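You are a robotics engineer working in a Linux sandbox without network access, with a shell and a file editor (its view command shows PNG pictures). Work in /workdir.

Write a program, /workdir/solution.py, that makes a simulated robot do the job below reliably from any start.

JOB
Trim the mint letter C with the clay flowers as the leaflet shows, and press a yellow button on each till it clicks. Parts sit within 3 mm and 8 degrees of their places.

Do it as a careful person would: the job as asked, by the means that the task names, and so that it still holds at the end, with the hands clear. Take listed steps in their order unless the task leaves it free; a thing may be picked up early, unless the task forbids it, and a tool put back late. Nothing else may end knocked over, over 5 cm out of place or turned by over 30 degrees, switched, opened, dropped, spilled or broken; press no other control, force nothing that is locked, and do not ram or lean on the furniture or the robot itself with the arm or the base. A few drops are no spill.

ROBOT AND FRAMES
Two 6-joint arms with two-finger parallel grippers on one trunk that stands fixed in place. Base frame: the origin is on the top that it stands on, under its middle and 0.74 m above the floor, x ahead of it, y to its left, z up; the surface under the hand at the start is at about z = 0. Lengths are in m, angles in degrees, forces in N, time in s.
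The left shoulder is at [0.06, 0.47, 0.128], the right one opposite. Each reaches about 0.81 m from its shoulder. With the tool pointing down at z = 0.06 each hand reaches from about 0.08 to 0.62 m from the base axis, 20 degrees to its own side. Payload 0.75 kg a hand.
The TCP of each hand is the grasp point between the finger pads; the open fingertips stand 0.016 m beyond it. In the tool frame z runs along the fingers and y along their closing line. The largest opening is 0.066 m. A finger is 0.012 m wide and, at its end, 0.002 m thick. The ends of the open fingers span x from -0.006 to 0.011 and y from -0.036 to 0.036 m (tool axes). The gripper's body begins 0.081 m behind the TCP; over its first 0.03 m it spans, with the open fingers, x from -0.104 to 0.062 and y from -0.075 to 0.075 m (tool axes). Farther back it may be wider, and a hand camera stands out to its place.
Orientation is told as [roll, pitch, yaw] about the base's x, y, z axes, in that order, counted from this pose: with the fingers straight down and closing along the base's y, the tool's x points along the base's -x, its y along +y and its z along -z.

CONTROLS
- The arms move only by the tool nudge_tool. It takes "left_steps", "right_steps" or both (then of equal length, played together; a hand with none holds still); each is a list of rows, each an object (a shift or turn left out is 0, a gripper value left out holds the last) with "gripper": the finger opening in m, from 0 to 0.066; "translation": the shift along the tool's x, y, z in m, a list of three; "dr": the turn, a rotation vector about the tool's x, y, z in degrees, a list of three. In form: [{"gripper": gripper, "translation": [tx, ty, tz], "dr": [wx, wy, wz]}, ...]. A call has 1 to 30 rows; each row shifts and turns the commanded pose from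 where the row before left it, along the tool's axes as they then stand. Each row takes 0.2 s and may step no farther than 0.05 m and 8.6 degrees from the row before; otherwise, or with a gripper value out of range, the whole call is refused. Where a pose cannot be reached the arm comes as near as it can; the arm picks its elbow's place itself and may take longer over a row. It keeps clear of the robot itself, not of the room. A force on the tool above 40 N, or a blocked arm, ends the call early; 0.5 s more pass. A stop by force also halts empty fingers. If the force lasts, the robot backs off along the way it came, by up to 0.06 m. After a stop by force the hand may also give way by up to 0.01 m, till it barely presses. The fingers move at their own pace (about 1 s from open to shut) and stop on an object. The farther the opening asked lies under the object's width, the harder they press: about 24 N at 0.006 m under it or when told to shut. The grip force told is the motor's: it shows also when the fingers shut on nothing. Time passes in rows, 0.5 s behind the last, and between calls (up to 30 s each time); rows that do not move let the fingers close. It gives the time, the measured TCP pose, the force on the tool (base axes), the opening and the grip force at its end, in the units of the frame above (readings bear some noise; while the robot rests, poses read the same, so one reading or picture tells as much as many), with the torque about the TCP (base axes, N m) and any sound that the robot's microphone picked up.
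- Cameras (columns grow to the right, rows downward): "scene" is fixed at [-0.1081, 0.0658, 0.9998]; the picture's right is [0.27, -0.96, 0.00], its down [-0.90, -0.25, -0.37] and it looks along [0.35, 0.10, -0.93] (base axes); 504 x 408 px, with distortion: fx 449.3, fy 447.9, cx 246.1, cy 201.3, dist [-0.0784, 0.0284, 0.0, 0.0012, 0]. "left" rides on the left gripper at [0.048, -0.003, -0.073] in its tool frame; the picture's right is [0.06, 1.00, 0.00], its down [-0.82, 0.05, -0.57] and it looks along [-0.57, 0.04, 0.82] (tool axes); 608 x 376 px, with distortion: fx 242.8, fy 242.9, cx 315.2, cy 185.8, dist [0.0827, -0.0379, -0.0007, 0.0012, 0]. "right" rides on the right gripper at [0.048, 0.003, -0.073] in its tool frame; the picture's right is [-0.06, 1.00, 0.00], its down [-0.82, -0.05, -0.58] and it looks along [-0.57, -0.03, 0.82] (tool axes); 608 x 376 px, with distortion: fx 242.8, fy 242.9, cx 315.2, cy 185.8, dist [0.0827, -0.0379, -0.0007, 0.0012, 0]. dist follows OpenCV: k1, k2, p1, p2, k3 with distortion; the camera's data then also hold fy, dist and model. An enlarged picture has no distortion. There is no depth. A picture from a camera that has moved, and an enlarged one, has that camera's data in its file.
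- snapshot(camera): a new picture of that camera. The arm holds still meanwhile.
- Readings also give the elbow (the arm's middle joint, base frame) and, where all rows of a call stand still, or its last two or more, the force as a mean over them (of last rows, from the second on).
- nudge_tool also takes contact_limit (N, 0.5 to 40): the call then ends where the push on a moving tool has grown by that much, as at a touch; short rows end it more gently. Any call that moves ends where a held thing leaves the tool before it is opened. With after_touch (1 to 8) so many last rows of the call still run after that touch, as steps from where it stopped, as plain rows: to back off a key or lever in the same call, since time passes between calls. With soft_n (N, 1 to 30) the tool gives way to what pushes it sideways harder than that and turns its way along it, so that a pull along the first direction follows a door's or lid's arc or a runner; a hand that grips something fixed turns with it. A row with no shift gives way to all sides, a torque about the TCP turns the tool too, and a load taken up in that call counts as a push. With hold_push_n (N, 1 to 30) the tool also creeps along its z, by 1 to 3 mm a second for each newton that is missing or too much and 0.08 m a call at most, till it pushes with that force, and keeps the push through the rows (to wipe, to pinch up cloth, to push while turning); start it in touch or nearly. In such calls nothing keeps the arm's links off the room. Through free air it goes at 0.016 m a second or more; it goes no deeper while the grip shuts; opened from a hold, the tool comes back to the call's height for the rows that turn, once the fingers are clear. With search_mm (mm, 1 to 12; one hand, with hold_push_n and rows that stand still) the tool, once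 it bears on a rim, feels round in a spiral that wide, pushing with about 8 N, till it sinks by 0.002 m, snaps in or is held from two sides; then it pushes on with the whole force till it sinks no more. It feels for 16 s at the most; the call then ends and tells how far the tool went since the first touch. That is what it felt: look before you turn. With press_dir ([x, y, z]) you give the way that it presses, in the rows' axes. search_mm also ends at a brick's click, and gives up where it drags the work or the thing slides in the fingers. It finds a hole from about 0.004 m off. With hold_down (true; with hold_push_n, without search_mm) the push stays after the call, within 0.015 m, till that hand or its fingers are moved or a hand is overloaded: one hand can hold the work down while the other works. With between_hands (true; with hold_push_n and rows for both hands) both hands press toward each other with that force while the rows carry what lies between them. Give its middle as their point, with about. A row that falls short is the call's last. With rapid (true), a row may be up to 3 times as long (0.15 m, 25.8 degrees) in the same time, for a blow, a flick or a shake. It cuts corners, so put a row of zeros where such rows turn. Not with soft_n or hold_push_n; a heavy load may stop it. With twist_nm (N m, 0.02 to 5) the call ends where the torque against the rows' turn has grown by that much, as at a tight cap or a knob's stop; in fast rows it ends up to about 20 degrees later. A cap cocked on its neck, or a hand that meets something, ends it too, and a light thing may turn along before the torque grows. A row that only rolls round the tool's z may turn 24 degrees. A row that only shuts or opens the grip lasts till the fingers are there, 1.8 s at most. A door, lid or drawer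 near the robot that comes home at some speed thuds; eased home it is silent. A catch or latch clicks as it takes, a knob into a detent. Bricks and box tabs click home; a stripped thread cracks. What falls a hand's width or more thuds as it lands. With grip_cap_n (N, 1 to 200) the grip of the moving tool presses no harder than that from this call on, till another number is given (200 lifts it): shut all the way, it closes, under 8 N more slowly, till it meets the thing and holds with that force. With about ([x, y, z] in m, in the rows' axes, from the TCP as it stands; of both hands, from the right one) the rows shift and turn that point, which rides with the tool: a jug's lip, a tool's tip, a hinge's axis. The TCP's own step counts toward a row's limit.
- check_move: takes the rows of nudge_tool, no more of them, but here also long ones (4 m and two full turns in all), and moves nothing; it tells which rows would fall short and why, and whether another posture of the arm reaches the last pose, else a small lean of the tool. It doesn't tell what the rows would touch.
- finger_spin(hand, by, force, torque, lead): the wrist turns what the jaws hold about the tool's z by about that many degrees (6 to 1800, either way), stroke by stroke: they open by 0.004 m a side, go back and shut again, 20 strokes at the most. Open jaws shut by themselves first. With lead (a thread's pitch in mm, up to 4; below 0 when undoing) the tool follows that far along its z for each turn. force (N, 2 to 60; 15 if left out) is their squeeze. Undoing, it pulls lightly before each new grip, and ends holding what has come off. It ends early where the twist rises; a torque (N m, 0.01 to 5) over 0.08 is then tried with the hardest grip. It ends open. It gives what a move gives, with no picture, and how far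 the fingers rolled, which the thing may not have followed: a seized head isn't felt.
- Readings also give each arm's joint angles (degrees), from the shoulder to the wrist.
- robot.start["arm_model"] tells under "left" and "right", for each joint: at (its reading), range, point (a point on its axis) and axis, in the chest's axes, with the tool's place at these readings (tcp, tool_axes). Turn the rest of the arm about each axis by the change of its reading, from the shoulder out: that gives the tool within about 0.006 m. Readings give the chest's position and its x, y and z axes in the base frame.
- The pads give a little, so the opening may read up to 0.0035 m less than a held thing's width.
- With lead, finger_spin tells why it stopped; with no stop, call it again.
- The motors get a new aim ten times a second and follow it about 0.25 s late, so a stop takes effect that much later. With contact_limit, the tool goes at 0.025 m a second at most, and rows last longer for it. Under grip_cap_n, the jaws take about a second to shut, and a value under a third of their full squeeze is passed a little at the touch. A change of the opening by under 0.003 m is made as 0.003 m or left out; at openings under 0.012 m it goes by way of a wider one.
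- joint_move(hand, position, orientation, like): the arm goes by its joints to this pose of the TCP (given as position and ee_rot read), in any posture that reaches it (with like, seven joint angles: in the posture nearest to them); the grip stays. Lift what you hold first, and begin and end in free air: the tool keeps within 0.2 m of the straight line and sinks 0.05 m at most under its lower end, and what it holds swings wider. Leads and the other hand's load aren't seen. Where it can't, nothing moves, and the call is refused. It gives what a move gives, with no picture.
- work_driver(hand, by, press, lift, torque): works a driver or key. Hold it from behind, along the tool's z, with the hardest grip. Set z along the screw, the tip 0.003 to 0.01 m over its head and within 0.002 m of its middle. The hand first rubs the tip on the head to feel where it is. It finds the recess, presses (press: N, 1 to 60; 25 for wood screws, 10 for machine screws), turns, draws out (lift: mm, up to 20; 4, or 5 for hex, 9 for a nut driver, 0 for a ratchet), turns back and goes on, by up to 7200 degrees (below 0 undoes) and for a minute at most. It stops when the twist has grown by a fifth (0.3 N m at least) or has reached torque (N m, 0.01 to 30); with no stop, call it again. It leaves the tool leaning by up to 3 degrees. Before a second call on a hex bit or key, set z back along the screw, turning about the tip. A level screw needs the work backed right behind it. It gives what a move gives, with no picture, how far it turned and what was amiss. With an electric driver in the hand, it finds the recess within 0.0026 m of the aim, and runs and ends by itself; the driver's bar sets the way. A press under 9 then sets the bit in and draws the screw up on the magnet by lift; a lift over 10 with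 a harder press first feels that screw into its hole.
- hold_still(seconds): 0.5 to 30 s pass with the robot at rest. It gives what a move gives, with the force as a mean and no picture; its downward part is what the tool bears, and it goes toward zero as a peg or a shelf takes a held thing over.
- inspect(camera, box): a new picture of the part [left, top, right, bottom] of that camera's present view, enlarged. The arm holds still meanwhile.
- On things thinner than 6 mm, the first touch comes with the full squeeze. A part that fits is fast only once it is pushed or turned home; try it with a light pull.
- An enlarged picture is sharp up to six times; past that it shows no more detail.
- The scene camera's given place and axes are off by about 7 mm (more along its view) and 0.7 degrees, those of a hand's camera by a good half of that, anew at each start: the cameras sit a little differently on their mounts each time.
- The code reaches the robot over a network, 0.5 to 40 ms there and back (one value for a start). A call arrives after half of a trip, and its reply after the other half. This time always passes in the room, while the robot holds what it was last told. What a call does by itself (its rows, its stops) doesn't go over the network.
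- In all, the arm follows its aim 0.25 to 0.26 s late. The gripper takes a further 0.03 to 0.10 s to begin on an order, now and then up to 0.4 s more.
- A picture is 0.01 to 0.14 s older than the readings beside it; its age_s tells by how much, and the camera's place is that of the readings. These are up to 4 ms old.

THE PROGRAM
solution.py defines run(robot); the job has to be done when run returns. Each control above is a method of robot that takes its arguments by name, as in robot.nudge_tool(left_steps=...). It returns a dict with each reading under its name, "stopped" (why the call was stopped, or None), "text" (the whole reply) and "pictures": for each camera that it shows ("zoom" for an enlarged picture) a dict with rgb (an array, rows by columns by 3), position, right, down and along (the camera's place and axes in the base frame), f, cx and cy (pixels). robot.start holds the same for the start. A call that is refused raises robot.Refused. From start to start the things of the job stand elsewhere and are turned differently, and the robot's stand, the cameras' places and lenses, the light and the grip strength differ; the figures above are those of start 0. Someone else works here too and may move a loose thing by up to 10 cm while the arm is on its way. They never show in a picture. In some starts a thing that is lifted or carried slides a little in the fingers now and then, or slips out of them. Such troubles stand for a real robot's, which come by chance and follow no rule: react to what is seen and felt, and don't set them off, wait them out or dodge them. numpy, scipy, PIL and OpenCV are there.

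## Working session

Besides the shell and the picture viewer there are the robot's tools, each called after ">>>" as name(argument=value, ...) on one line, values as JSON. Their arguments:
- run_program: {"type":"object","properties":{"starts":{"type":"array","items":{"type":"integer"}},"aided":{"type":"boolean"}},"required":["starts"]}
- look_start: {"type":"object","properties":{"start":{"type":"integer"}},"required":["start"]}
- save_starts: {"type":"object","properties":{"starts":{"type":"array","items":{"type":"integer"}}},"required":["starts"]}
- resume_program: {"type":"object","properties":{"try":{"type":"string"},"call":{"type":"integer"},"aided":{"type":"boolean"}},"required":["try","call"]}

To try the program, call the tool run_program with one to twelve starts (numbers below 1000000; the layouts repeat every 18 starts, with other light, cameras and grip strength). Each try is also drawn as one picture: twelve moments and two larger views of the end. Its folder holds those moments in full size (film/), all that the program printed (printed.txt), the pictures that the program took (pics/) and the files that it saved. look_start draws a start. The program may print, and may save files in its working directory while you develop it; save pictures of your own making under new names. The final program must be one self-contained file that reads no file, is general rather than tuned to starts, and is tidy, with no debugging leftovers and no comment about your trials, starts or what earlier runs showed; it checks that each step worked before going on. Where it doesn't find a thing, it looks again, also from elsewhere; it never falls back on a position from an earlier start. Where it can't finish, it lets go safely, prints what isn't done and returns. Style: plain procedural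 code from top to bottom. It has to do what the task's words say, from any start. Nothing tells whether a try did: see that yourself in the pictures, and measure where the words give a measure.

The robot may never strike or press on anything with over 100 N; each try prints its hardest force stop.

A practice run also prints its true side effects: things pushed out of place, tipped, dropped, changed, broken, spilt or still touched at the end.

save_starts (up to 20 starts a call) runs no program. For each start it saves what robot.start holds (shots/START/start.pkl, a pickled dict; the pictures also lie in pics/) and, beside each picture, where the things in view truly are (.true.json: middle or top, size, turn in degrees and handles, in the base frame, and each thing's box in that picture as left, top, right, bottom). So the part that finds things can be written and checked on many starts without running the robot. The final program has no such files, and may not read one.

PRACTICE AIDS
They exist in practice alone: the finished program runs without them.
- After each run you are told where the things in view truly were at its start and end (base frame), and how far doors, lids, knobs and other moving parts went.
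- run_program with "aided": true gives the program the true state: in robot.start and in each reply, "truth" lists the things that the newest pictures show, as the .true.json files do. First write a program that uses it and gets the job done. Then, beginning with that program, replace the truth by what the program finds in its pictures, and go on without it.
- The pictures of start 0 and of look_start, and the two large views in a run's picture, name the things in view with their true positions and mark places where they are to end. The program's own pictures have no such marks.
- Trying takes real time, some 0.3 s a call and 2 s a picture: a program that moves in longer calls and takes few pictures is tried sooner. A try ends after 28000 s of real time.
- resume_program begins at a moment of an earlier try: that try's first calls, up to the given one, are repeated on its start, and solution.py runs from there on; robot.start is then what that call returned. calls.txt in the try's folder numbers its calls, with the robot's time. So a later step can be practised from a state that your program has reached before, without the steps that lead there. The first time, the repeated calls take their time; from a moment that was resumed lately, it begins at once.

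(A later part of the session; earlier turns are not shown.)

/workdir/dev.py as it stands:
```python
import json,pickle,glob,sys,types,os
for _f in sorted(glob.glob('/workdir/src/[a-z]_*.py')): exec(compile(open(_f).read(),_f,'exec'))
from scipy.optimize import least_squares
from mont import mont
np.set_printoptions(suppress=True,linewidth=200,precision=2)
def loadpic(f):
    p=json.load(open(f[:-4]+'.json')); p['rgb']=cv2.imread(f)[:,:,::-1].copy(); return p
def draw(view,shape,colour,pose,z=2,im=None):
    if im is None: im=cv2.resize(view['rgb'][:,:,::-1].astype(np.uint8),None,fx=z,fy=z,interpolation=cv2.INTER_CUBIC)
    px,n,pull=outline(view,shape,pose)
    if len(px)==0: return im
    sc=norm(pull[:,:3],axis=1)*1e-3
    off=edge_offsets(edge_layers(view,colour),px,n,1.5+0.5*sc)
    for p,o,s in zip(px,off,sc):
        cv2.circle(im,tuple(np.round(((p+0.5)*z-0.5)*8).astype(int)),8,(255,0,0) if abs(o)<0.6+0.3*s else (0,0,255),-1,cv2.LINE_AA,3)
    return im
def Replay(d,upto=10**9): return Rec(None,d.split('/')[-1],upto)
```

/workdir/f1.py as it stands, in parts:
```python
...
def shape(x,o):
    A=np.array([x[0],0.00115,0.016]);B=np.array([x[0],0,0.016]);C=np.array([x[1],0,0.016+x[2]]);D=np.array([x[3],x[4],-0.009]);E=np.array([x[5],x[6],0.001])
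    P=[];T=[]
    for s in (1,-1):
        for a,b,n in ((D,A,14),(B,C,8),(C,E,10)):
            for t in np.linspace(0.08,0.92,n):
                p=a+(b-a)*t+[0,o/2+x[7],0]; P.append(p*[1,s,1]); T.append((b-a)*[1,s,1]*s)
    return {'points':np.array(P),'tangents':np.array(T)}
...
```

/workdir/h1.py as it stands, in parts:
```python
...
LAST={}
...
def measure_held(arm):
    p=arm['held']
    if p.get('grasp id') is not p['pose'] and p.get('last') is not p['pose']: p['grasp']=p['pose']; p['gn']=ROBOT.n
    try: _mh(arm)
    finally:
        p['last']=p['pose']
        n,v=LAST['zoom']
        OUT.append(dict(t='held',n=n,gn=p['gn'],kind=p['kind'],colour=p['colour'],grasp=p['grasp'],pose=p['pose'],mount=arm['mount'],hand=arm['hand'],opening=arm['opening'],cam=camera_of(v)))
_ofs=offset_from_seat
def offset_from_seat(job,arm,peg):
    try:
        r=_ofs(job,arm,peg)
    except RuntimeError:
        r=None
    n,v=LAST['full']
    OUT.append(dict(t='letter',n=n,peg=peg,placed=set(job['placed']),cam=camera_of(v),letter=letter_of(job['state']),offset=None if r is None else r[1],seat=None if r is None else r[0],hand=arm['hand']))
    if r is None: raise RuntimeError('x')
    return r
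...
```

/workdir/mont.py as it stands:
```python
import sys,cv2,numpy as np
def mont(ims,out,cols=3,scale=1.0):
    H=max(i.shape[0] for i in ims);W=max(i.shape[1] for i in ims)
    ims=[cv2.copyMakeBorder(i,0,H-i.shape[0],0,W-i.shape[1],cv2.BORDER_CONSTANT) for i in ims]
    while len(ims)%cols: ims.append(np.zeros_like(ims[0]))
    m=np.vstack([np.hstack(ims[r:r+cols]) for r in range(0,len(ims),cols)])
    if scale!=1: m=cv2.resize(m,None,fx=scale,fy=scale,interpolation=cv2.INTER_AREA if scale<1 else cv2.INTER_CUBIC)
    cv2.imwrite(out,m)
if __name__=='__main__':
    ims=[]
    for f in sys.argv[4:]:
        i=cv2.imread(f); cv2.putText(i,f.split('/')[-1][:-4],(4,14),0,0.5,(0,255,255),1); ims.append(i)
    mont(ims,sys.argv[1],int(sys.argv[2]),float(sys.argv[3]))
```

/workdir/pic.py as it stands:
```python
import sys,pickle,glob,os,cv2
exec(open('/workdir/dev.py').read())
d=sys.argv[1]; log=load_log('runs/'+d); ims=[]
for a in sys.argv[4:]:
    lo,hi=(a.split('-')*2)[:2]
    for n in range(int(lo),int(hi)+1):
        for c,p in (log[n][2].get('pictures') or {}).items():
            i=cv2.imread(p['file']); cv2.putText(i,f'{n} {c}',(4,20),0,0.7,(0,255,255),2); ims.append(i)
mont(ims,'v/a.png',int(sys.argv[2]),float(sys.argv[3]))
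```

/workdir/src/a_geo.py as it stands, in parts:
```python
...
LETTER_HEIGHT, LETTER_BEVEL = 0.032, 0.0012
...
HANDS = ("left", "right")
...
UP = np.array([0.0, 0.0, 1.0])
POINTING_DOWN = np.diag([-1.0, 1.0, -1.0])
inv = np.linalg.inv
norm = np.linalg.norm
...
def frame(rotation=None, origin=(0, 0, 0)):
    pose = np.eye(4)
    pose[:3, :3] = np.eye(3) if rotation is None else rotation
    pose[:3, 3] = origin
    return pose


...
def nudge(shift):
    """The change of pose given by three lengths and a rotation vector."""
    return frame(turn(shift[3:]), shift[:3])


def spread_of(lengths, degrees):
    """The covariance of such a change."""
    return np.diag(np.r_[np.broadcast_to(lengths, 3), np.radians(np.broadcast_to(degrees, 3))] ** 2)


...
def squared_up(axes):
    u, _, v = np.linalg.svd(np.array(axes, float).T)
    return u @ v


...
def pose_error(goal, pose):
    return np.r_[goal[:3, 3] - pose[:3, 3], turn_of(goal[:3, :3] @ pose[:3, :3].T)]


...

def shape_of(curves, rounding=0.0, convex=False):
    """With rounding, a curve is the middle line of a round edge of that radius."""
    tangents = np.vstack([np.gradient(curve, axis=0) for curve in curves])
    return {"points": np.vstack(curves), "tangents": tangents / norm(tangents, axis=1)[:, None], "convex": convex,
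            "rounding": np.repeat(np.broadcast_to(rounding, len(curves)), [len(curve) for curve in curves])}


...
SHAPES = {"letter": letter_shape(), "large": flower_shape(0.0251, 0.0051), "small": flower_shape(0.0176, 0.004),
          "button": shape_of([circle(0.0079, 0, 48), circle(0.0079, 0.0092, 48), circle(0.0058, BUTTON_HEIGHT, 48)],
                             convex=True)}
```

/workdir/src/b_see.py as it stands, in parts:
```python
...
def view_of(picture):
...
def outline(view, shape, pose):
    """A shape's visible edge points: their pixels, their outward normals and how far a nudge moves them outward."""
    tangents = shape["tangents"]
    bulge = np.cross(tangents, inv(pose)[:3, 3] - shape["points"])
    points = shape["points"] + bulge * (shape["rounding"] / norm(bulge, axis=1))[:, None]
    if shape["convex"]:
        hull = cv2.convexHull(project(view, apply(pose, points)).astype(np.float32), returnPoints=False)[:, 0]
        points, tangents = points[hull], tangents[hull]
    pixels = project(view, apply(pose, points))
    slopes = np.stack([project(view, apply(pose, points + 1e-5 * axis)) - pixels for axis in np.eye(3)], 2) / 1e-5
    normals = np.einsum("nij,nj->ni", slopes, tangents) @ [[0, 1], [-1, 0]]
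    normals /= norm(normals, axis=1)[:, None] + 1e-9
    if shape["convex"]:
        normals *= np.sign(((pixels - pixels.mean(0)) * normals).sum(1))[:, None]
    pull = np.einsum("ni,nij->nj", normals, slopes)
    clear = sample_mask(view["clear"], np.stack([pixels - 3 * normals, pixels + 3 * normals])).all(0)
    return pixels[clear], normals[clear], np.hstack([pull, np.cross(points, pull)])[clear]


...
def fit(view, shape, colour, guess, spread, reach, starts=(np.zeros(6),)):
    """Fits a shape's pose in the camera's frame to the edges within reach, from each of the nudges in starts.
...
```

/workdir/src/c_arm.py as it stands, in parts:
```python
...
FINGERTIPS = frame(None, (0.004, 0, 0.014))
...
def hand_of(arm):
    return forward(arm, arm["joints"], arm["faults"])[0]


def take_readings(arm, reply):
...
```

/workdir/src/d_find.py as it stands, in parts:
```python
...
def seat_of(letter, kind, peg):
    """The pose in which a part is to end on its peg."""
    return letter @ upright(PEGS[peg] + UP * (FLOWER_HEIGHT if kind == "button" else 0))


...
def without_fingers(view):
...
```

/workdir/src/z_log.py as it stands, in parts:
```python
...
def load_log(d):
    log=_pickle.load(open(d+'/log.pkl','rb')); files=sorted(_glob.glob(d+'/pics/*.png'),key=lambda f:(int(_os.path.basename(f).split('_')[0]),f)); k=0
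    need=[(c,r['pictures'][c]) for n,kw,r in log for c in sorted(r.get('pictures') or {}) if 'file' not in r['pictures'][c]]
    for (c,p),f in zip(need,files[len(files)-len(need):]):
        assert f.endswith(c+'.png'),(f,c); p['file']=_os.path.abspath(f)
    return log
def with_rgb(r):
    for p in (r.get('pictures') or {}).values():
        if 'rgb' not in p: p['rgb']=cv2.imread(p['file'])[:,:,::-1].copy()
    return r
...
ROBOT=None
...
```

```bash
cd /workdir && cat > h2.py <<'EOF'
exec(open('dev.py').read())
for d in ('014_start0','014_start3'):
    log=load_log('runs/'+d)
    for h in HANDS:
        R=[];C=[];K=[];k=0
        for n,(name,kw,r) in enumerate(log):
            if h+'_position' in r:
                rp=frame(Rotation.from_euler('xyz',r[h+'_ee_rot'],degrees=True).as_matrix()@POINTING_DOWN,r[h+'_position'])@FINGERTIPS; k=0
            elif kw.get('camera')==h:
                p=list(r['pictures'].values())[0]; R.append(rp); C.append(frame(squared_up([p['right'],p['down'],p['along']]),p['position'])); K.append(k); k+=1
        M0=inv(R[0])@C[0]; K=np.array(K)
        def res(x):
            D=nudge(x[:6]); M=M0@nudge(x[6:])
            return np.array([pose_error(c,D@r@M) for r,c in zip(R,C)])*[1e3,1e3,1e3,57.3,57.3,57.3]
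        s=least_squares(lambda x:(res(x)*[1,1,1,3,3,3]).ravel(),np.zeros(12),loss='soft_l1',f_scale=0.2)
        E=res(s.x); print(d,h,'base offset',s.x[:3]*1e3,np.degrees(s.x[3:6]))
        for k in (0,1,2): print('  pic',k,(K==k).sum(),'mean',E[K==k].mean(0),'std',E[K==k].std(0),'max',np.abs(E[K==k]).max(0))
print([k for k in log[5][2]], log[5][0]); print([ (n,kw,list(r.keys())) for n,kw,r in log if n=='snapshot'][:1])
EOF
python3 h2.py
```

```text
014_start0 left base offset [-0.48  0.43 -0.45] [-0.01 -0.06 -0.01]
  pic 0 245 mean [-0.01  0.01  0.01 -0.   -0.01  0.  ] std [0.17 0.16 0.19 0.03 0.03 0.04] max [0.62 0.49 0.66 0.17 0.13 0.17]
  pic 1 188 mean [ 0.    0.   -0.02 -0.   -0.01 -0.  ] std [0.18 0.18 0.19 0.04 0.04 0.05] max [0.7  0.65 0.7  0.27 0.25 0.32]
  pic 2 16 mean [ 0.11 -0.01  0.18 -0.02 -0.02 -0.02] std [0.33 0.33 0.27 0.06 0.08 0.09] max [0.7  0.85 0.9  0.15 0.26 0.32]
014_start0 right base offset [-0.55  0.01  0.44] [-0.02 -0.06 -0.01]
  pic 0 70 mean [ 0.01 -0.01 -0.   -0.   -0.   -0.  ] std [0.18 0.18 0.16 0.03 0.03 0.03] max [0.44 0.44 0.52 0.09 0.08 0.08]
  pic 1 48 mean [-0.02 -0.   -0.01  0.01 -0.01 -0.  ] std [0.18 0.2  0.15 0.04 0.04 0.04] max [0.44 0.47 0.44 0.19 0.09 0.17]
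  pic 2 3 mean [-0.19 -0.09  0.17  0.03 -0.03 -0.05] std [0.14 0.41 0.06 0.06 0.01 0.09] max [0.32 0.67 0.25 0.11 0.04 0.17]
014_start3 left base offset [ 0.51  0.44 -0.15] [ 0.1   0.   -0.01]
  pic 0 166 mean [-0.    0.01 -0.02  0.01  0.   -0.  ] std [0.16 0.17 0.19 0.03 0.03 0.03] max [0.39 0.53 0.7  0.09 0.08 0.09]
  pic 1 129 mean [ 0.01 -0.    0.01  0.01  0.   -0.  ] std [0.16 0.17 0.19 0.04 0.04 0.04] max [0.39 0.56 0.6  0.15 0.12 0.13]
  pic 2 6 mean [-0.03 -0.01 -0.3   0.01 -0.    0.  ] std [0.16 0.35 0.24 0.03 0.03 0.03] max [0.24 0.66 0.7  0.05 0.05 0.07]
014_start3 right base offset [0.31 0.63 0.42] [ 0.09 -0.01  0.01]
  pic 0 87 mean [-0.01 -0.    0.02  0.02  0.   -0.  ] std [0.18 0.17 0.2  0.03 0.04 0.03] max [0.48 0.58 0.64 0.09 0.09 0.08]
  pic 1 62 mean [-0.01 -0.01 -0.04  0.02  0.01  0.  ] std [0.2  0.17 0.18 0.03 0.04 0.04] max [0.48 0.43 0.64 0.12 0.15 0.2 ]
  pic 2 7 mean [ 0.08  0.14  0.06  0.03 -0.03 -0.02] std [0.21 0.16 0.17 0.08 0.08 0.09] max [0.42 0.41 0.31 0.14 0.17 0.2 ]
['stopped', 'text', 'taken', 'truth', 'pictures'] snapshot
[('snapshot', {'camera': 'left'}, ['stopped', 'text', 'taken', 'truth', 'pictures'])]
```

```bash
cd /workdir && cat > h3.py <<'EOF'
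exec(open('dev.py').read())
def getview(log,n,mount,opening):
    v=view_of(list(with_rgb(log[n][2])['pictures'].values())[0])
    return without_fingers(dict(v,arm={'mount':mount},opening=opening))
if __name__=='__main__':
  for d in ('014_start0','014_start3'):
    log=load_log('runs/'+d); O=pickle.load(open(f'runs/{d}/held.pkl','rb')); H=[o for o in O if o['t']=='held']
    for gn in sorted({o['gn'] for o in H}):
        G=[o for o in H if o['gn']==gn]; o=G[0]
        ray=inv(o['grasp'])[:3,3]; ang=np.degrees(np.arccos(ray[2]/norm(ray)))
        print(d,gn,o['kind'],o['colour'],o['hand'],'view',round(ang),'n',len(G))
        P=inv(o['mount']@o['grasp']); across=P[:3,1]; fw=np.cross(across,UP); fw*=np.sign(fw@ray)
        last=None
        for o in G:
            v=getview(log,o['n'],o['mount'],o['opening'])
            sp=spread_of(0.0002,[1.5,1.5,5]); sp[:3,:3]+=np.outer(across,across)*0.002**2
            sp[3:,3:]=np.diag(np.radians([0.5,0.5,5])**2)+np.outer(fw,fw)*np.radians(1.5)**2
            f=fit(v,SHAPES[o['kind']],o['colour'],o['grasp'],sp,0.003); s=f['shift']
            x=np.array([s[:3]@fw*1e3,s[:3]@across*1e3,s[2]*1e3,np.degrees(s[3:]@fw),np.degrees(s[3:]@across),np.degrees(s[5])])
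            if last is None or np.abs(x-last)[:3].max()>0.25 or o is G[-1]:
                print('    ',o['n'],round(f['share'],2),f['count'],x,round(s@inv(sp)@s,1)); last=x
EOF
python3 h3.py
```

```text
014_start0 50 large pink right view 1 n 29
     51 1.0 80 [ 0.12  0.61  0.15 -0.22  0.03  0.19] 1.1
     140 1.0 80 [ 0.26  0.53  0.2  -0.6   0.06  0.16] 2.9
014_start0 165 large pink left view 33 n 24
     166 1.0 80 [ 0.07  0.15  0.33 -0.31 -0.48  0.02] 3.9
     238 0.95 76 [ 0.08  0.18  0.19 -0.19 -0.72  0.08] 3.2
014_start0 256 large purple left view 17 n 7
     257 1.0 80 [-0.12 -0.19  0.26 -0.27 -0.14  0.11] 2.1
     275 0.95 76 [-0.17 -0.15  0.14 -0.27 -0.49  0.09] 2.2
014_start0 319 large white right view 7 n 9
     320 0.96 77 [-0.09 -0.26  0.41 -0.15  0.12  0.3 ] 4.5
     344 0.94 75 [ 0.04 -0.3   0.24 -0.04  0.33  0.32] 1.9
014_start0 363 small purple left view 9 n 14
     364 1.0 76 [ 0.08  1.    0.24 -0.23 -0.36  0.17] 2.4
     403 0.96 73 [-0.06  1.05  0.25 -0.71 -0.39  0.22] 2.8
014_start0 457 small white right view 54 n 7
     458 0.9 70 [-0.28  0.68  0.72  0.3  -1.8   0.03] 28.0
     476 0.83 65 [-0.31  0.73  0.62  0.21 -1.84 -0.02] 25.8
014_start0 497 small pink left view 40 n 17
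     498 1.0 74 [-0.25 -0.21  0.61 -0.44 -1.89  0.08] 25.3
     546 0.95 71 [-0.24 -0.22  0.57 -0.27 -1.8   0.01] 22.6
014_start0 584 button yellow left view 25 n 21
     585 0.94 33 [-0.2  -0.82  0.95  0.47  2.28 -0.27] 44.6
     603 0.94 33 [-0.4  -0.77  0.69  0.88  1.9  -3.31] 31.0
     648 0.89 31 [-0.33 -0.77  0.89  0.92  1.91 -3.52] 38.1
014_start0 671 button yellow left view 17 n 26
     672 0.91 30 [-0.95  0.46  0.07 -0.45 -0.13  1.21] 22.9
     702 0.94 31 [-1.07  0.47 -0.22 -0.19 -0.77 -0.12] 32.1
     750 0.94 31 [-1.05  0.52  0.07 -0.84 -0.15 -0.23] 28.1
014_start0 770 button yellow left view 48 n 17
     771 1.0 38 [-0.31 -0.26  0.01  0.84  1.22  0.02] 8.7
     774 0.97 37 [-0.04 -0.18  0.11  0.15  0.94 -0.04] 3.9
     822 0.97 37 [-0.02 -0.19  0.14  0.26  0.99  0.07] 4.4
014_start0 847 button yellow left view 17 n 11
     848 0.97 32 [ 0.18 -0.19 -0.04 -0.6  -0.03  0.09] 1.0
     878 1.0 33 [ 0.12 -0.18 -0.13 -0.5  -0.24 -0.4 ] 1.1
014_start0 898 button yellow left view 32 n 28
     899 1.0 36 [-0.21 -0.67  0.66  0.15  1.13 -0.96] 17.3
     983 1.0 36 [-0.2  -0.64  0.61 -0.08  1.06 -0.1 ] 14.9
014_start0 1003 button yellow left view 48 n 2
     1004 0.97 37 [ 0.   -0.23 -0.13  0.57  0.92 -0.5 ] 3.9
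     1007 1.0 38 [ 0.   -0.25 -0.19  0.86  0.85 -0.08] 4.1
014_start3 51 large pink right view 15 n 29
     52 1.0 80 [-0.36 -0.23  0.16  0.23  0.05 -0.58] 3.9
     139 0.95 76 [-0.5  -0.24  0.06  0.1  -0.17 -0.46] 6.6
014_start3 160 large purple left view 11 n 12
     161 1.0 80 [ 0.26 -0.85  0.15 -0.19 -0.18 -0.24] 2.6
     195 0.96 77 [ 0.2  -0.83  0.05 -0.38 -0.28 -0.22] 1.7
014_start3 234 large white right view 7 n 8
     235 0.98 78 [-0.15 -0.81  0.17 -0.16  0.24  0.17] 1.7
     256 0.96 77 [-0.15 -0.81  0.11 -0.34 -0.01  0.21] 1.0
014_start3 275 small purple left view 49 n 11
     276 0.96 73 [ 0.01 -0.17  0.43 -0.88 -1.97 -0.12] 20.5
     306 0.79 60 [ 0.   -0.21  0.43 -0.82 -1.85 -0.16] 18.5
014_start3 325 small white right view 39 n 7
     326 0.97 74 [ 0.39 -0.23  0.24 -0.14 -2.06  0.1 ] 22.1
     344 0.92 70 [ 0.36 -0.21  0.15 -0.21 -2.06  0.16] 20.8
014_start3 362 small pink right view 47 n 7
     363 1.0 76 [-0.03 -0.13  0.48 -0.33 -2.16  0.34] 24.4
     381 0.95 72 [-0.04 -0.14  0.37 -0.29 -2.12  0.34] 21.5
014_start3 431 button yellow left view 10 n 29
     432 0.97 30 [-0.61  2.06 -0.19 -0.63 -0.8  -2.59] 14.4
     520 0.91 29 [-0.56  2.09 -0.28 -0.5  -0.95 -2.73] 14.9
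014_start3 547 button yellow left view 10 n 29
     548 0.84 27 [ 0.03 -1.01  0.26 -0.47  0.82  0.83] 4.9
     636 0.88 28 [ 0.11 -1.01  0.2  -0.71  0.65  0.74] 3.5
014_start3 660 button yellow left view 11 n 29
     661 1.0 33 [ 0.42  0.52  0.31 -0.21  0.97 -2.65] 11.0
     749 0.94 30 [ 0.46  0.53  0.19 -0.46  0.71 -1.82] 8.5
014_start3 772 button yellow left view 10 n 15
     773 1.0 32 [-0.66 -0.76  0.32 -0.03  0.79  1.05] 16.0
     816 0.94 30 [-0.61 -0.78  0.25 -0.48  0.64  1.66] 12.8
```

```bash
cd /workdir && python3 - <<'EOF'
s=open('h1.py').read()
s=s.replace("_ofs=offset_from_seat","""_fit=fit
def fit(view,shape,colour,guess,spread,reach,starts=(np.zeros(6),)):
    f=_fit(view,shape,colour,guess,spread,reach,starts)
    if colour=='mint': LAST['fit']=dict(guess=guess,spread=spread,clear=view['clear'],found=f['pose'],share=f['share'])
    return f
_sg=set_grip
def set_grip(arm,opening):
    a=hand_of(arm); _sg(arm,opening); LAST['creep']=inv(hand_of(arm)@arm['mount'])@a@arm['mount']
_ofs=offset_from_seat""")
s=s.replace("p['gn']=ROBOT.n","p['gn']=ROBOT.n; p['creep']=LAST['creep']").replace("gn=p['gn'],","gn=p['gn'],creep=p['creep'],")
s=s.replace("OUT.append(dict(t='letter',","OUT.append(dict(LAST['fit'],t='letter',")
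# reply-based joints for the creep
s=s.replace("a=hand_of(arm); _sg","take_readings(arm,ROBOT.last); a=hand_of(arm); _sg")
open('h1.py','w').write(s)
s=open('src/a_geo.py').read()
s=s.replace('''def shape_of(curves, rounding=0.0, convex=False):
    """With rounding, a curve is the middle line of a round edge of that radius."""
    tangents = np.vstack([np.gradient(curve, axis=0) for curve in curves])
    return {"points": np.vstack(curves), "tangents": tangents / norm(tangents, axis=1)[:, None], "convex": convex,
            "rounding": np.repeat(np.broadcast_to(rounding, len(curves)), [len(curve) for curve in curves])}
''','''def shape_of(curves, rounding=0.0, bevel=0.0, convex=False):
    """With rounding, a curve is the middle line of a round edge of that radius; with bevel, a bevel's lower crease."""
    tangents = np.vstack([np.gradient(curve, axis=0) for curve in curves])
    tangents /= norm(tangents, axis=1)[:, None]
    return {"points": np.vstack(curves), "tangents": tangents, "convex": convex,
            "bevel": bevel * (UP - np.cross(tangents, UP)),
            "rounding": np.repeat(np.broadcast_to(rounding, len(curves)), [len(curve) for curve in curves])}
''').replace("for curve in curves])\n\n\ndef flower_shape","for curve in curves], bevel=LETTER_BEVEL)\n\n\ndef flower_shape")
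open('src/a_geo.py','w').write(s)
s=open('src/b_see.py').read()
s=s.replace('''norm(bulge, axis=1))[:, None]
    if shape''','''norm(bulge, axis=1))[:, None]
    points += shape["bevel"] * ((shape["bevel"] * bulge).sum(1) > 0)[:, None]
    if shape''')
open('src/b_see.py','w').write(s)
EOF
grep -n bevel src/*.py; (python3 h1.py 014_start0 >/dev/null 2>&1) & (python3 h1.py 014_start3 >/dev/null 2>&1) ; wait
cat > h4.py <<'EOF'
exec(open('dev.py').read())
from h3 import getview
def heldfit(log,o,creep,sig=0.0003):
    g=o['creep']@o['grasp'] if creep else o['grasp']
    across=inv(o['mount']@g)[:3,1]; fw=np.cross(across,UP)
    v=getview(log,o['n'],o['mount'],o['opening'])
    sp=spread_of(sig,[0.5,0.5,5]); sp[:3,:3]+=np.outer(across,across)*0.002**2; sp[3:,3:]+=np.outer(fw,fw)*np.radians(1.5)**2
    return fit(v,SHAPES[o['kind']],o['colour'],g,sp,0.003),sp
for d in ('014_start0','014_start3'):
    log=load_log('runs/'+d); O=pickle.load(open(f'runs/{d}/held.pkl','rb')); seen=set()
    for h,l in zip(O,O[1:]):
        if h['t']!='held': continue
        ray=inv(h['grasp'])[:3,3]; ang=np.degrees(np.arccos(ray[2]/norm(ray))); fw=ray*[1,1,0]; fw/=norm(fw); B=np.array([fw,np.cross(UP,fw),UP])
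        if h['gn'] not in seen:
            seen.add(h['gn']); f,sp=heldfit(log,h,True); c=pose_error(inv(h['grasp'])@h['creep']@h['grasp'],np.eye(4))
            print(d[-1],h['gn'],h['kind'],round(ang),'creep',B@c[:3]*1e3,'shift',B@f['shift'][:3]*1e3,round(f['shift']@inv(sp)@f['shift']))
        if l['t']!='letter' or l['offset'] is None: continue
        if l['offset'][2]>(0.003 if h['kind']=='button' else 0.012): continue
        v=view_of(list(with_rgb(log[l['n']][2])['pictures'].values())[0]); v['clear']=l['clear']
        new=fit(v,SHAPES['letter'],'mint',l['guess'],l['spread'],0.008)
        out=[]
        for L,P in ((l['found'],h['pose']),(l['found'],heldfit(log,h,True)[0]['pose']),(new['pose'],heldfit(log,h,True)[0]['pose'])):
            out.append(-B@(inv(P)@seat_of(L,h['kind'],l['peg']))[:3,3]*1e3)
        print('        ',l['n'],*out,round(l['share'],2),round(new['share'],2))
EOF
python3 h4.py
```

```text
src/a_geo.py:105:def shape_of(curves, rounding=0.0, bevel=0.0, convex=False):
src/a_geo.py:106:    """With rounding, a curve is the middle line of a round edge of that radius; with bevel, a bevel's lower crease."""
src/a_geo.py:110:            "bevel": bevel * (UP - np.cross(tangents, UP)),
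src/a_geo.py:132:    return shape_of([curve - LETTER_BEVEL * UP for curve in curves], bevel=LETTER_BEVEL)
src/b_see.py:57:    points += shape["bevel"] * ((shape["bevel"] * bulge).sum(1) > 0)[:, None]
0 50 large 1 creep [0.6  0.04 0.05] shift [ 0.02 -0.13  0.11] 1
0 165 large 33 creep [-0.19  0.06  0.4 ] shift [ 0.3  -0.21  0.01] 2
         236 [-0.41  0.18  3.5 ] [-0.39  0.18  3.53] [-0.37  0.21  3.54] 0.98 0.98
         239 [-0.59  0.12  1.39] [-0.56  0.12  1.44] [-0.52  0.16  1.48] 0.98 0.98
0 256 large 17 creep [-0.15 -0.19  0.19] shift [0.05 0.4  0.1 ] 0
         273 [-0.41 -0.13  4.19] [-0.39 -0.13  4.21] [-0.39 -0.13  4.21] 1.0 1.0
         276 [-0.25 -0.23  0.58] [-0.24 -0.23  0.62] [-0.24 -0.23  0.62] 1.0 1.0
0 319 large 7 creep [ 0.21 -3.96  0.2 ] shift [-0.3   3.7   0.28] 5
         339 [ 0.08 -0.03  9.81] [ 0.09 -0.04  9.8 ] [ 0.09 -0.04  9.8 ] 1.0 1.0
         342 [ 0.18 -0.02  4.46] [ 0.18 -0.02  4.46] [ 0.18 -0.02  4.46] 1.0 1.0
         345 [0.22 0.17 0.26] [0.22 0.17 0.28] [0.22 0.17 0.28] 1.0 1.0
0 363 small 9 creep [-0.06  0.74  0.32] shift [ 0.05 -1.74 -0.01] 2
         401 [0.19 0.3  6.05] [0.29 0.3  6.11] [0.29 0.3  6.12] 0.95 0.97
         404 [-0.07  0.37  0.99] [-0.03  0.38  1.06] [-0.03  0.37  1.06] 1.0 1.0
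0 457 small 54 creep [-0.56 -0.59  0.47] shift [ 0.3  -0.1   0.26] 12
         474 [0.12 0.45 5.85] [0.18 0.45 5.88] [0.59 0.04 6.19] 0.98 0.98
         477 [-0.13  0.55  0.89] [-0.    0.54  0.98] [0.48 0.15 1.36] 0.95 0.93
0 497 small 40 creep [-0.18  1.1   0.68] shift [ 0.12 -0.87  0.12] 12
         541 [-0.09 -0.04 10.81] [ 0.15 -0.05 10.98] [ 0.15 -0.05 10.98] 1.0 1.0
         544 [-0.22  0.23  5.5 ] [-0.04  0.22  5.65] [-0.03  0.21  5.69] 1.0 1.0
         547 [-0.61  0.61  0.9 ] [-0.42  0.61  1.1 ] [-0.38  0.59  1.18] 0.97 0.97
0 584 button 25 creep [-0.1  -0.37  0.79] shift [0.08 1.18 0.58] 11
0 671 button 17 creep [-1.49 -1.2   0.07] shift [ 0.47  0.83 -0.1 ] 2
         748 [-0.78 -0.24 -0.61] [-0.53 -0.25  1.15] [-0.53 -0.24  1.14] 1.0 1.0
         751 [-0.67 -0.13 -1.28] [-0.3  -0.15  0.98] [-0.3  -0.12  0.98] 1.0 1.0
0 770 button 48 creep [0.94 0.03 0.51] shift [-1.06  0.26 -0.38] 21
         790 [-1.17  1.56  0.6 ] [-1.66  1.65  0.38] [-1.01  1.1   0.71] 1.0 0.98
         823 [-0.87  1.5   0.69] [-1.39  1.57  0.5 ] [-0.8   1.07  0.79] 1.0 0.98
0 847 button 17 creep [ 0.32 -0.02 -0.4 ] shift [-0.14  0.2   0.25] 1
0 898 button 32 creep [0.12 0.17 0.76] shift [-0.19  0.51  0.14] 2
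         984 [-0.2  -0.44  0.37] [-0.15 -0.38  1.05] [-0.15 -0.38  1.05] 1.0 1.0
0 1003 button 48 creep [0.55 4.63 0.08] shift [-0.47 -4.39 -0.16] 11
3 51 large 15 creep [-0.44  0.23  0.29] shift [ 0.09  0.   -0.11] 0
         134 [-0.19  0.11 10.71] [-0.18  0.11 10.73] [-0.18  0.11 10.73] 1.0 1.0
         137 [-0.24  0.18  5.46] [-0.23  0.18  5.47] [-0.23  0.18  5.47] 0.98 0.98
         140 [-0.18  0.19  0.6 ] [-0.16  0.19  0.65] [-0.16  0.19  0.65] 1.0 1.0
3 160 large 11 creep [ 0.32 -1.35  0.12] shift [-0.03  2.2   0.07] 1
         190 [0.28 0.59 8.81] [0.29 0.59 8.83] [0.29 0.59 8.83] 1.0 1.0
         193 [0.03 0.6  5.51] [0.05 0.6  5.53] [0.05 0.6  5.53] 1.0 1.0
         196 [-0.19  0.86  0.6 ] [-0.17  0.85  0.65] [-0.17  0.85  0.65] 1.0 1.0
3 234 large 7 creep [-0.14 -0.48  0.21] shift [-0.03 -0.32 -0.01] 0
         251 [ 0.3   0.64 10.43] [ 0.36  0.64 10.47] [ 0.37  0.67 10.41] 1.0 1.0
         254 [0.81 0.27 5.78] [0.83 0.28 5.79] [0.84 0.31 5.7 ] 1.0 1.0
         257 [0.64 0.69 1.71] [0.64 0.69 1.71] [0.65 0.68 1.72] 1.0 1.0
3 275 small 49 creep [-0.17  0.6   0.21] shift [ 0.32 -0.42  0.33] 15
         304 [0.97 0.62 5.48] [0.79 0.62 5.34] [0.8  0.63 5.34] 0.98 1.0
         307 [0.22 0.49 0.92] [0.26 0.49 0.96] [0.26 0.49 0.96] 0.98 1.0
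3 325 small 39 creep [0.53 0.19 0.2 ] shift [0.14 0.04 0.34] 15
         339 [-0.55  0.15 10.04] [-0.23  0.16 10.31] [ 0.04 -0.18 10.37] 0.98 0.98
         342 [-0.11  0.27  5.83] [0.16 0.28 6.06] [ 0.54 -0.22  6.11] 0.98 0.98
         345 [-0.49  0.06  0.97] [-0.23  0.06  1.24] [ 0.17 -0.45  1.32] 0.98 0.98
3 362 small 47 creep [-0.2   0.16  0.42] shift [ 0.34 -0.02  0.2 ] 18
         376 [ 0.19  0.55 11.19] [ 0.48  0.55 11.37] [ 0.57  0.5  11.55] 1.0 1.0
         379 [-0.09  0.6   4.4 ] [0.16 0.6  4.6 ] [0.25 0.51 4.83] 1.0 1.0
         382 [ 0.06 -0.24  1.19] [ 0.36 -0.25  1.44] [ 0.43 -0.37  1.66] 1.0 1.0
3 431 button 10 creep [ 0.15  0.59 -0.81] shift [-0.62 -2.7   0.1 ] 10
3 547 button 10 creep [-0.24 -3.52 -0.09] shift [0.37 4.53 0.55] 11
3 660 button 11 creep [0.38 0.36 0.99] shift [ 0.12 -0.88 -0.03] 1
3 772 button 10 creep [-0.61  1.12  0.74] shift [ 0.01 -0.33  0.04] 0
```

```bash
cd /workdir && ls shots | tr '\n' ' '; cat > h5.py <<'EOF'
exec(open('dev.py').read())
import collections
P=[]
for d in sorted(glob.glob('runs/00[789]_start*')):
    t=open(d+'/printed.txt').read()
    if os.path.exists(d+'/log.pkl'):
        log=pickle.load(open(d+'/log.pkl','rb')); things={}
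        for n,kw,r in log:
            for o in r.get('truth') or []:
                k=(o.get('name'),tuple(np.round(o.get('middle',o.get('top')),2)))
                things[k]=o
        parts=[(k[0],k[1]) for k in things if 'flower' in k[0]]
        L=[k[1][:2] for k in things if 'letter' in k[0]]
        print(d[5:],collections.Counter(p[0][:5] for p in parts).most_common(),[tuple(map(float,l)) for l in L]); P+=[p[1] for p in parts]
P=np.array(P); print(P.min(0),P.max(0))
S=np.array([[0.06,0.47],[0.06,-0.47]]); D=norm(P[:,None,:2]-S,axis=2); print('dist to nearest shoulder',np.sort(D.min(1))[:8],np.sort(D.min(1))[-8:]); print('x',np.sort(P[:,0])[:10]); print('mast',np.sort(norm(P[:,:2],axis=1))[:6])
EOF
python3 h5.py; python3 pic.py 014_start0 2 1 1004-1008
```

```text
0 1 10 11 12 13 14 15 16 17 2 3 4 5 6 7 8 9 Traceback (most recent call last):
  File "/workdir/h5.py", line 10, in <module>
    k=(o.get('name'),tuple(np.round(o.get('middle',o.get('top')),2)))
                           ~~~~~~~~^^^^^^^^^^^^^^^^^^^^^^^^^^^^^^^^
    return _wrapfunc(a, 'round', decimals=decimals, out=out)
    return _wrapit(obj, method, *args, **kwds)
    result = getattr(arr, method)(*args, **kwds)
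TypeError: unsupported operand type(s) for *: 'NoneType' and 'float'
```

```bash
cd /workdir && ls shots/0 shots/0/pics; head -c 900 shots/0/pics/*scene*.true.json; echo; python3 - <<'EOF'
import pickle
log=pickle.load(open('/workdir/runs/007_start18/log.pkl','rb'))
print(log[0][2]['truth'][:3])
EOF
```

```text
shots/0:
pics
start.pkl

shots/0/pics:
000_left.json
000_left.png
000_left.true.json
000_right.json
000_right.png
000_right.true.json
000_scene.json
000_scene.png
000_scene.true.json
{"time_s": 0.0, "things": [{"name": "pegged cee letter", "centre": [0.35, 0.059, 0.024], "size": [0.142, 0.196, 0.048], "yaw": -90.0, "tilt": 0, "foot_top_z": [0.0, 0.048], "box": [268, 142, 333, 222]}, {"name": "large clay flower", "centre": [0.285, -0.233, 0.005], "size": [0.049, 0.049, 0.009], "yaw": 111.0, "tilt": 0, "foot_top_z": [0.0, 0.009], "box": [403, 226, 425, 247]}, {"name": "small clay flower", "centre": [0.429, 0.267, 0.005], "size": [0.034, 0.034, 0.009], "yaw": 32.0, "tilt": 0, "foot_top_z": [0.0, 0.009], "box": [217, 128, 231, 141]}, {"name": "large clay flower", "centre": [0.182, 0.059, 0.005], "size": [0.049, 0.049, 0.009], "yaw": -80.0, "tilt": 0, "foot_top_z": [0.0, 0.009], "box": [271, 237, 293, 258]}, {"name": "small clay flower", "centre": [0.313, -0.133, 0.005], "size": [0.034, 0.034, 0.009], "yaw": 3.0, "tilt": 0, "foot_top_z": [0.0, 0.009], "box": [367, 208, 38Traceback (most recent call last):
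  File "<stdin>", line 2, in <module>
FileNotFoundError: [Errno 2] No such file or directory: '/workdir/runs/007_start18/log.pkl'
```

View /workdir/v/a.png

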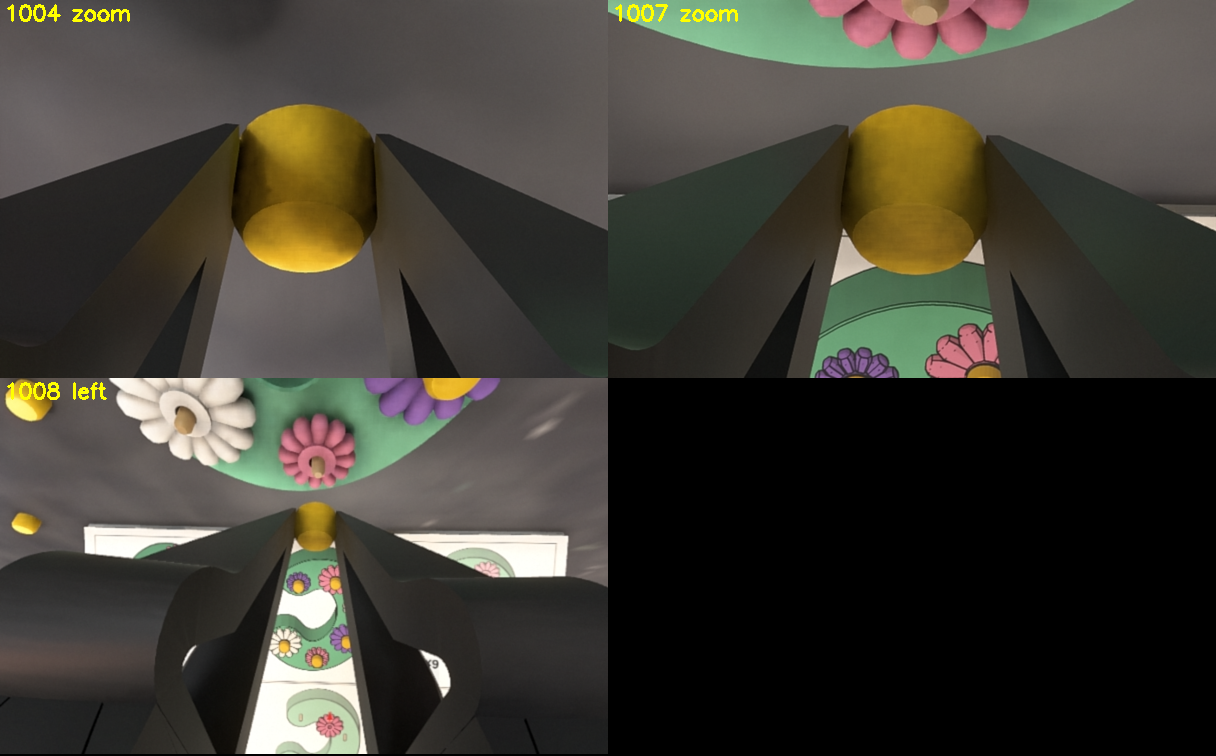

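```bash
cd /workdir && cat > h5.py <<'EOF'
exec(open('dev.py').read())
import collections
P=[]
for s in range(18):
    things={}
    for f in glob.glob(f'shots/{s}/pics/*.true.json'):
        for o in json.load(open(f))['things']: things[(o['name'],tuple(o['centre']))]=o
    parts=[k for k in things if 'flower' in k[0]]
    L=[(k[1][:2],things[k]['yaw']) for k in things if 'letter' in k[0]]
    print(s,dict(collections.Counter(k[0][:8] for k in things)),L); P+=[p[1] for p in parts]
P=np.array(P); print(P.min(0),P.max(0))
S=np.array([[0.06,0.47],[0.06,-0.47]]); D=norm(P[:,None,:2]-S,axis=2); print('dist to nearest shoulder',np.sort(D.min(1))[:8],np.sort(D.min(1))[-8:]); print('x',np.sort(P[:,0])[:10]); print('mast',np.sort(norm(P[:,:2],axis=1))[:6])
m=pickle.load(open('shots/0/start.pkl','rb'))['arm_model']['left']; print(m['range'])
EOF
python3 h5.py
```

```text
0 {'pegged c': 1, 'large cl': 3, 'small cl': 3, 'flower b': 6, 'leaflet': 1} [((0.35, 0.059), -90.0)]
1 {'pegged c': 1, 'large cl': 3, 'small cl': 3, 'flower b': 6, 'leaflet': 1} [((0.24, -0.087), -97.0)]
2 {'pegged c': 1, 'large cl': 3, 'small cl': 3, 'flower b': 6, 'leaflet': 1} [((0.264, -0.025), -91.0)]
3 {'pegged c': 1, 'large cl': 3, 'small cl': 3, 'flower b': 6, 'leaflet': 1} [((0.311, -0.026), -91.0)]
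4 {'pegged c': 1, 'large cl': 3, 'small cl': 3, 'flower b': 6, 'leaflet': 1} [((0.316, -0.067), -160.0)]
5 {'pegged c': 1, 'large cl': 3, 'small cl': 3, 'flower b': 6, 'leaflet': 1} [((0.249, -0.045), -80.0)]
6 {'pegged c': 1, 'large cl': 3, 'small cl': 3, 'flower b': 6, 'leaflet': 1} [((0.364, -0.01), -90.0)]
7 {'pegged c': 1, 'large cl': 3, 'small cl': 3, 'flower b': 6, 'leaflet': 1} [((0.3, -0.041), -90.0)]
8 {'pegged c': 1, 'large cl': 3, 'small cl': 3, 'flower b': 6, 'leaflet': 1} [((0.341, -0.069), -102.0)]
9 {'pegged c': 1, 'large cl': 3, 'small cl': 2, 'flower b': 6, 'leaflet': 1} [((0.285, -0.106), -75.0)]
10 {'pegged c': 1, 'large cl': 3, 'small cl': 3, 'flower b': 6, 'leaflet': 1} [((0.28, -0.009), 120.0)]
11 {'pegged c': 1, 'large cl': 3, 'small cl': 3, 'flower b': 6, 'leaflet': 1} [((0.365, -0.171), 5.0)]
12 {'pegged c': 1, 'large cl': 3, 'small cl': 3, 'flower b': 6, 'leaflet': 1} [((0.309, -0.029), 15.0)]
13 {'pegged c': 1, 'large cl': 3, 'small cl': 3, 'flower b': 6, 'leaflet': 1} [((0.283, -0.072), -115.0)]
14 {'pegged c': 1, 'large cl': 3, 'small cl': 3, 'flower b': 6, 'leaflet': 1} [((0.233, 0.039), -100.0)]
15 {'pegged c': 1, 'large cl': 3, 'small cl': 3, 'flower b': 6, 'leaflet': 1} [((0.22, -0.075), -70.0)]
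16 {'pegged c': 1, 'large cl': 3, 'small cl': 3, 'flower b': 6, 'leaflet': 1} [((0.357, 0.055), 107.0)]
17 {'pegged c': 1, 'large cl': 3, 'small cl': 3, 'flower b': 6, 'leaflet': 1} [((0.351, -0.089), -100.0)]
[-0.03 -0.43  0.01] [0.61 0.39 0.01]
dist to nearest shoulder [0.13 0.17 0.17 0.19 0.2  0.2  0.2  0.2 ] [0.56 0.58 0.58 0.59 0.59 0.61 0.63 0.63]
x [-0.03 -0.03 -0.01  0.01  0.05  0.05  0.06  0.06  0.07  0.07]
mast [0.08 0.09 0.1  0.1  0.1  0.11]
[[-175.0, 175.0], [-104.0, 70.0], [0.0, 0.0], [2.0, 178.0], [-175.0, 175.0], [-105.0, 126.0], [-175.0, 175.0]]
```

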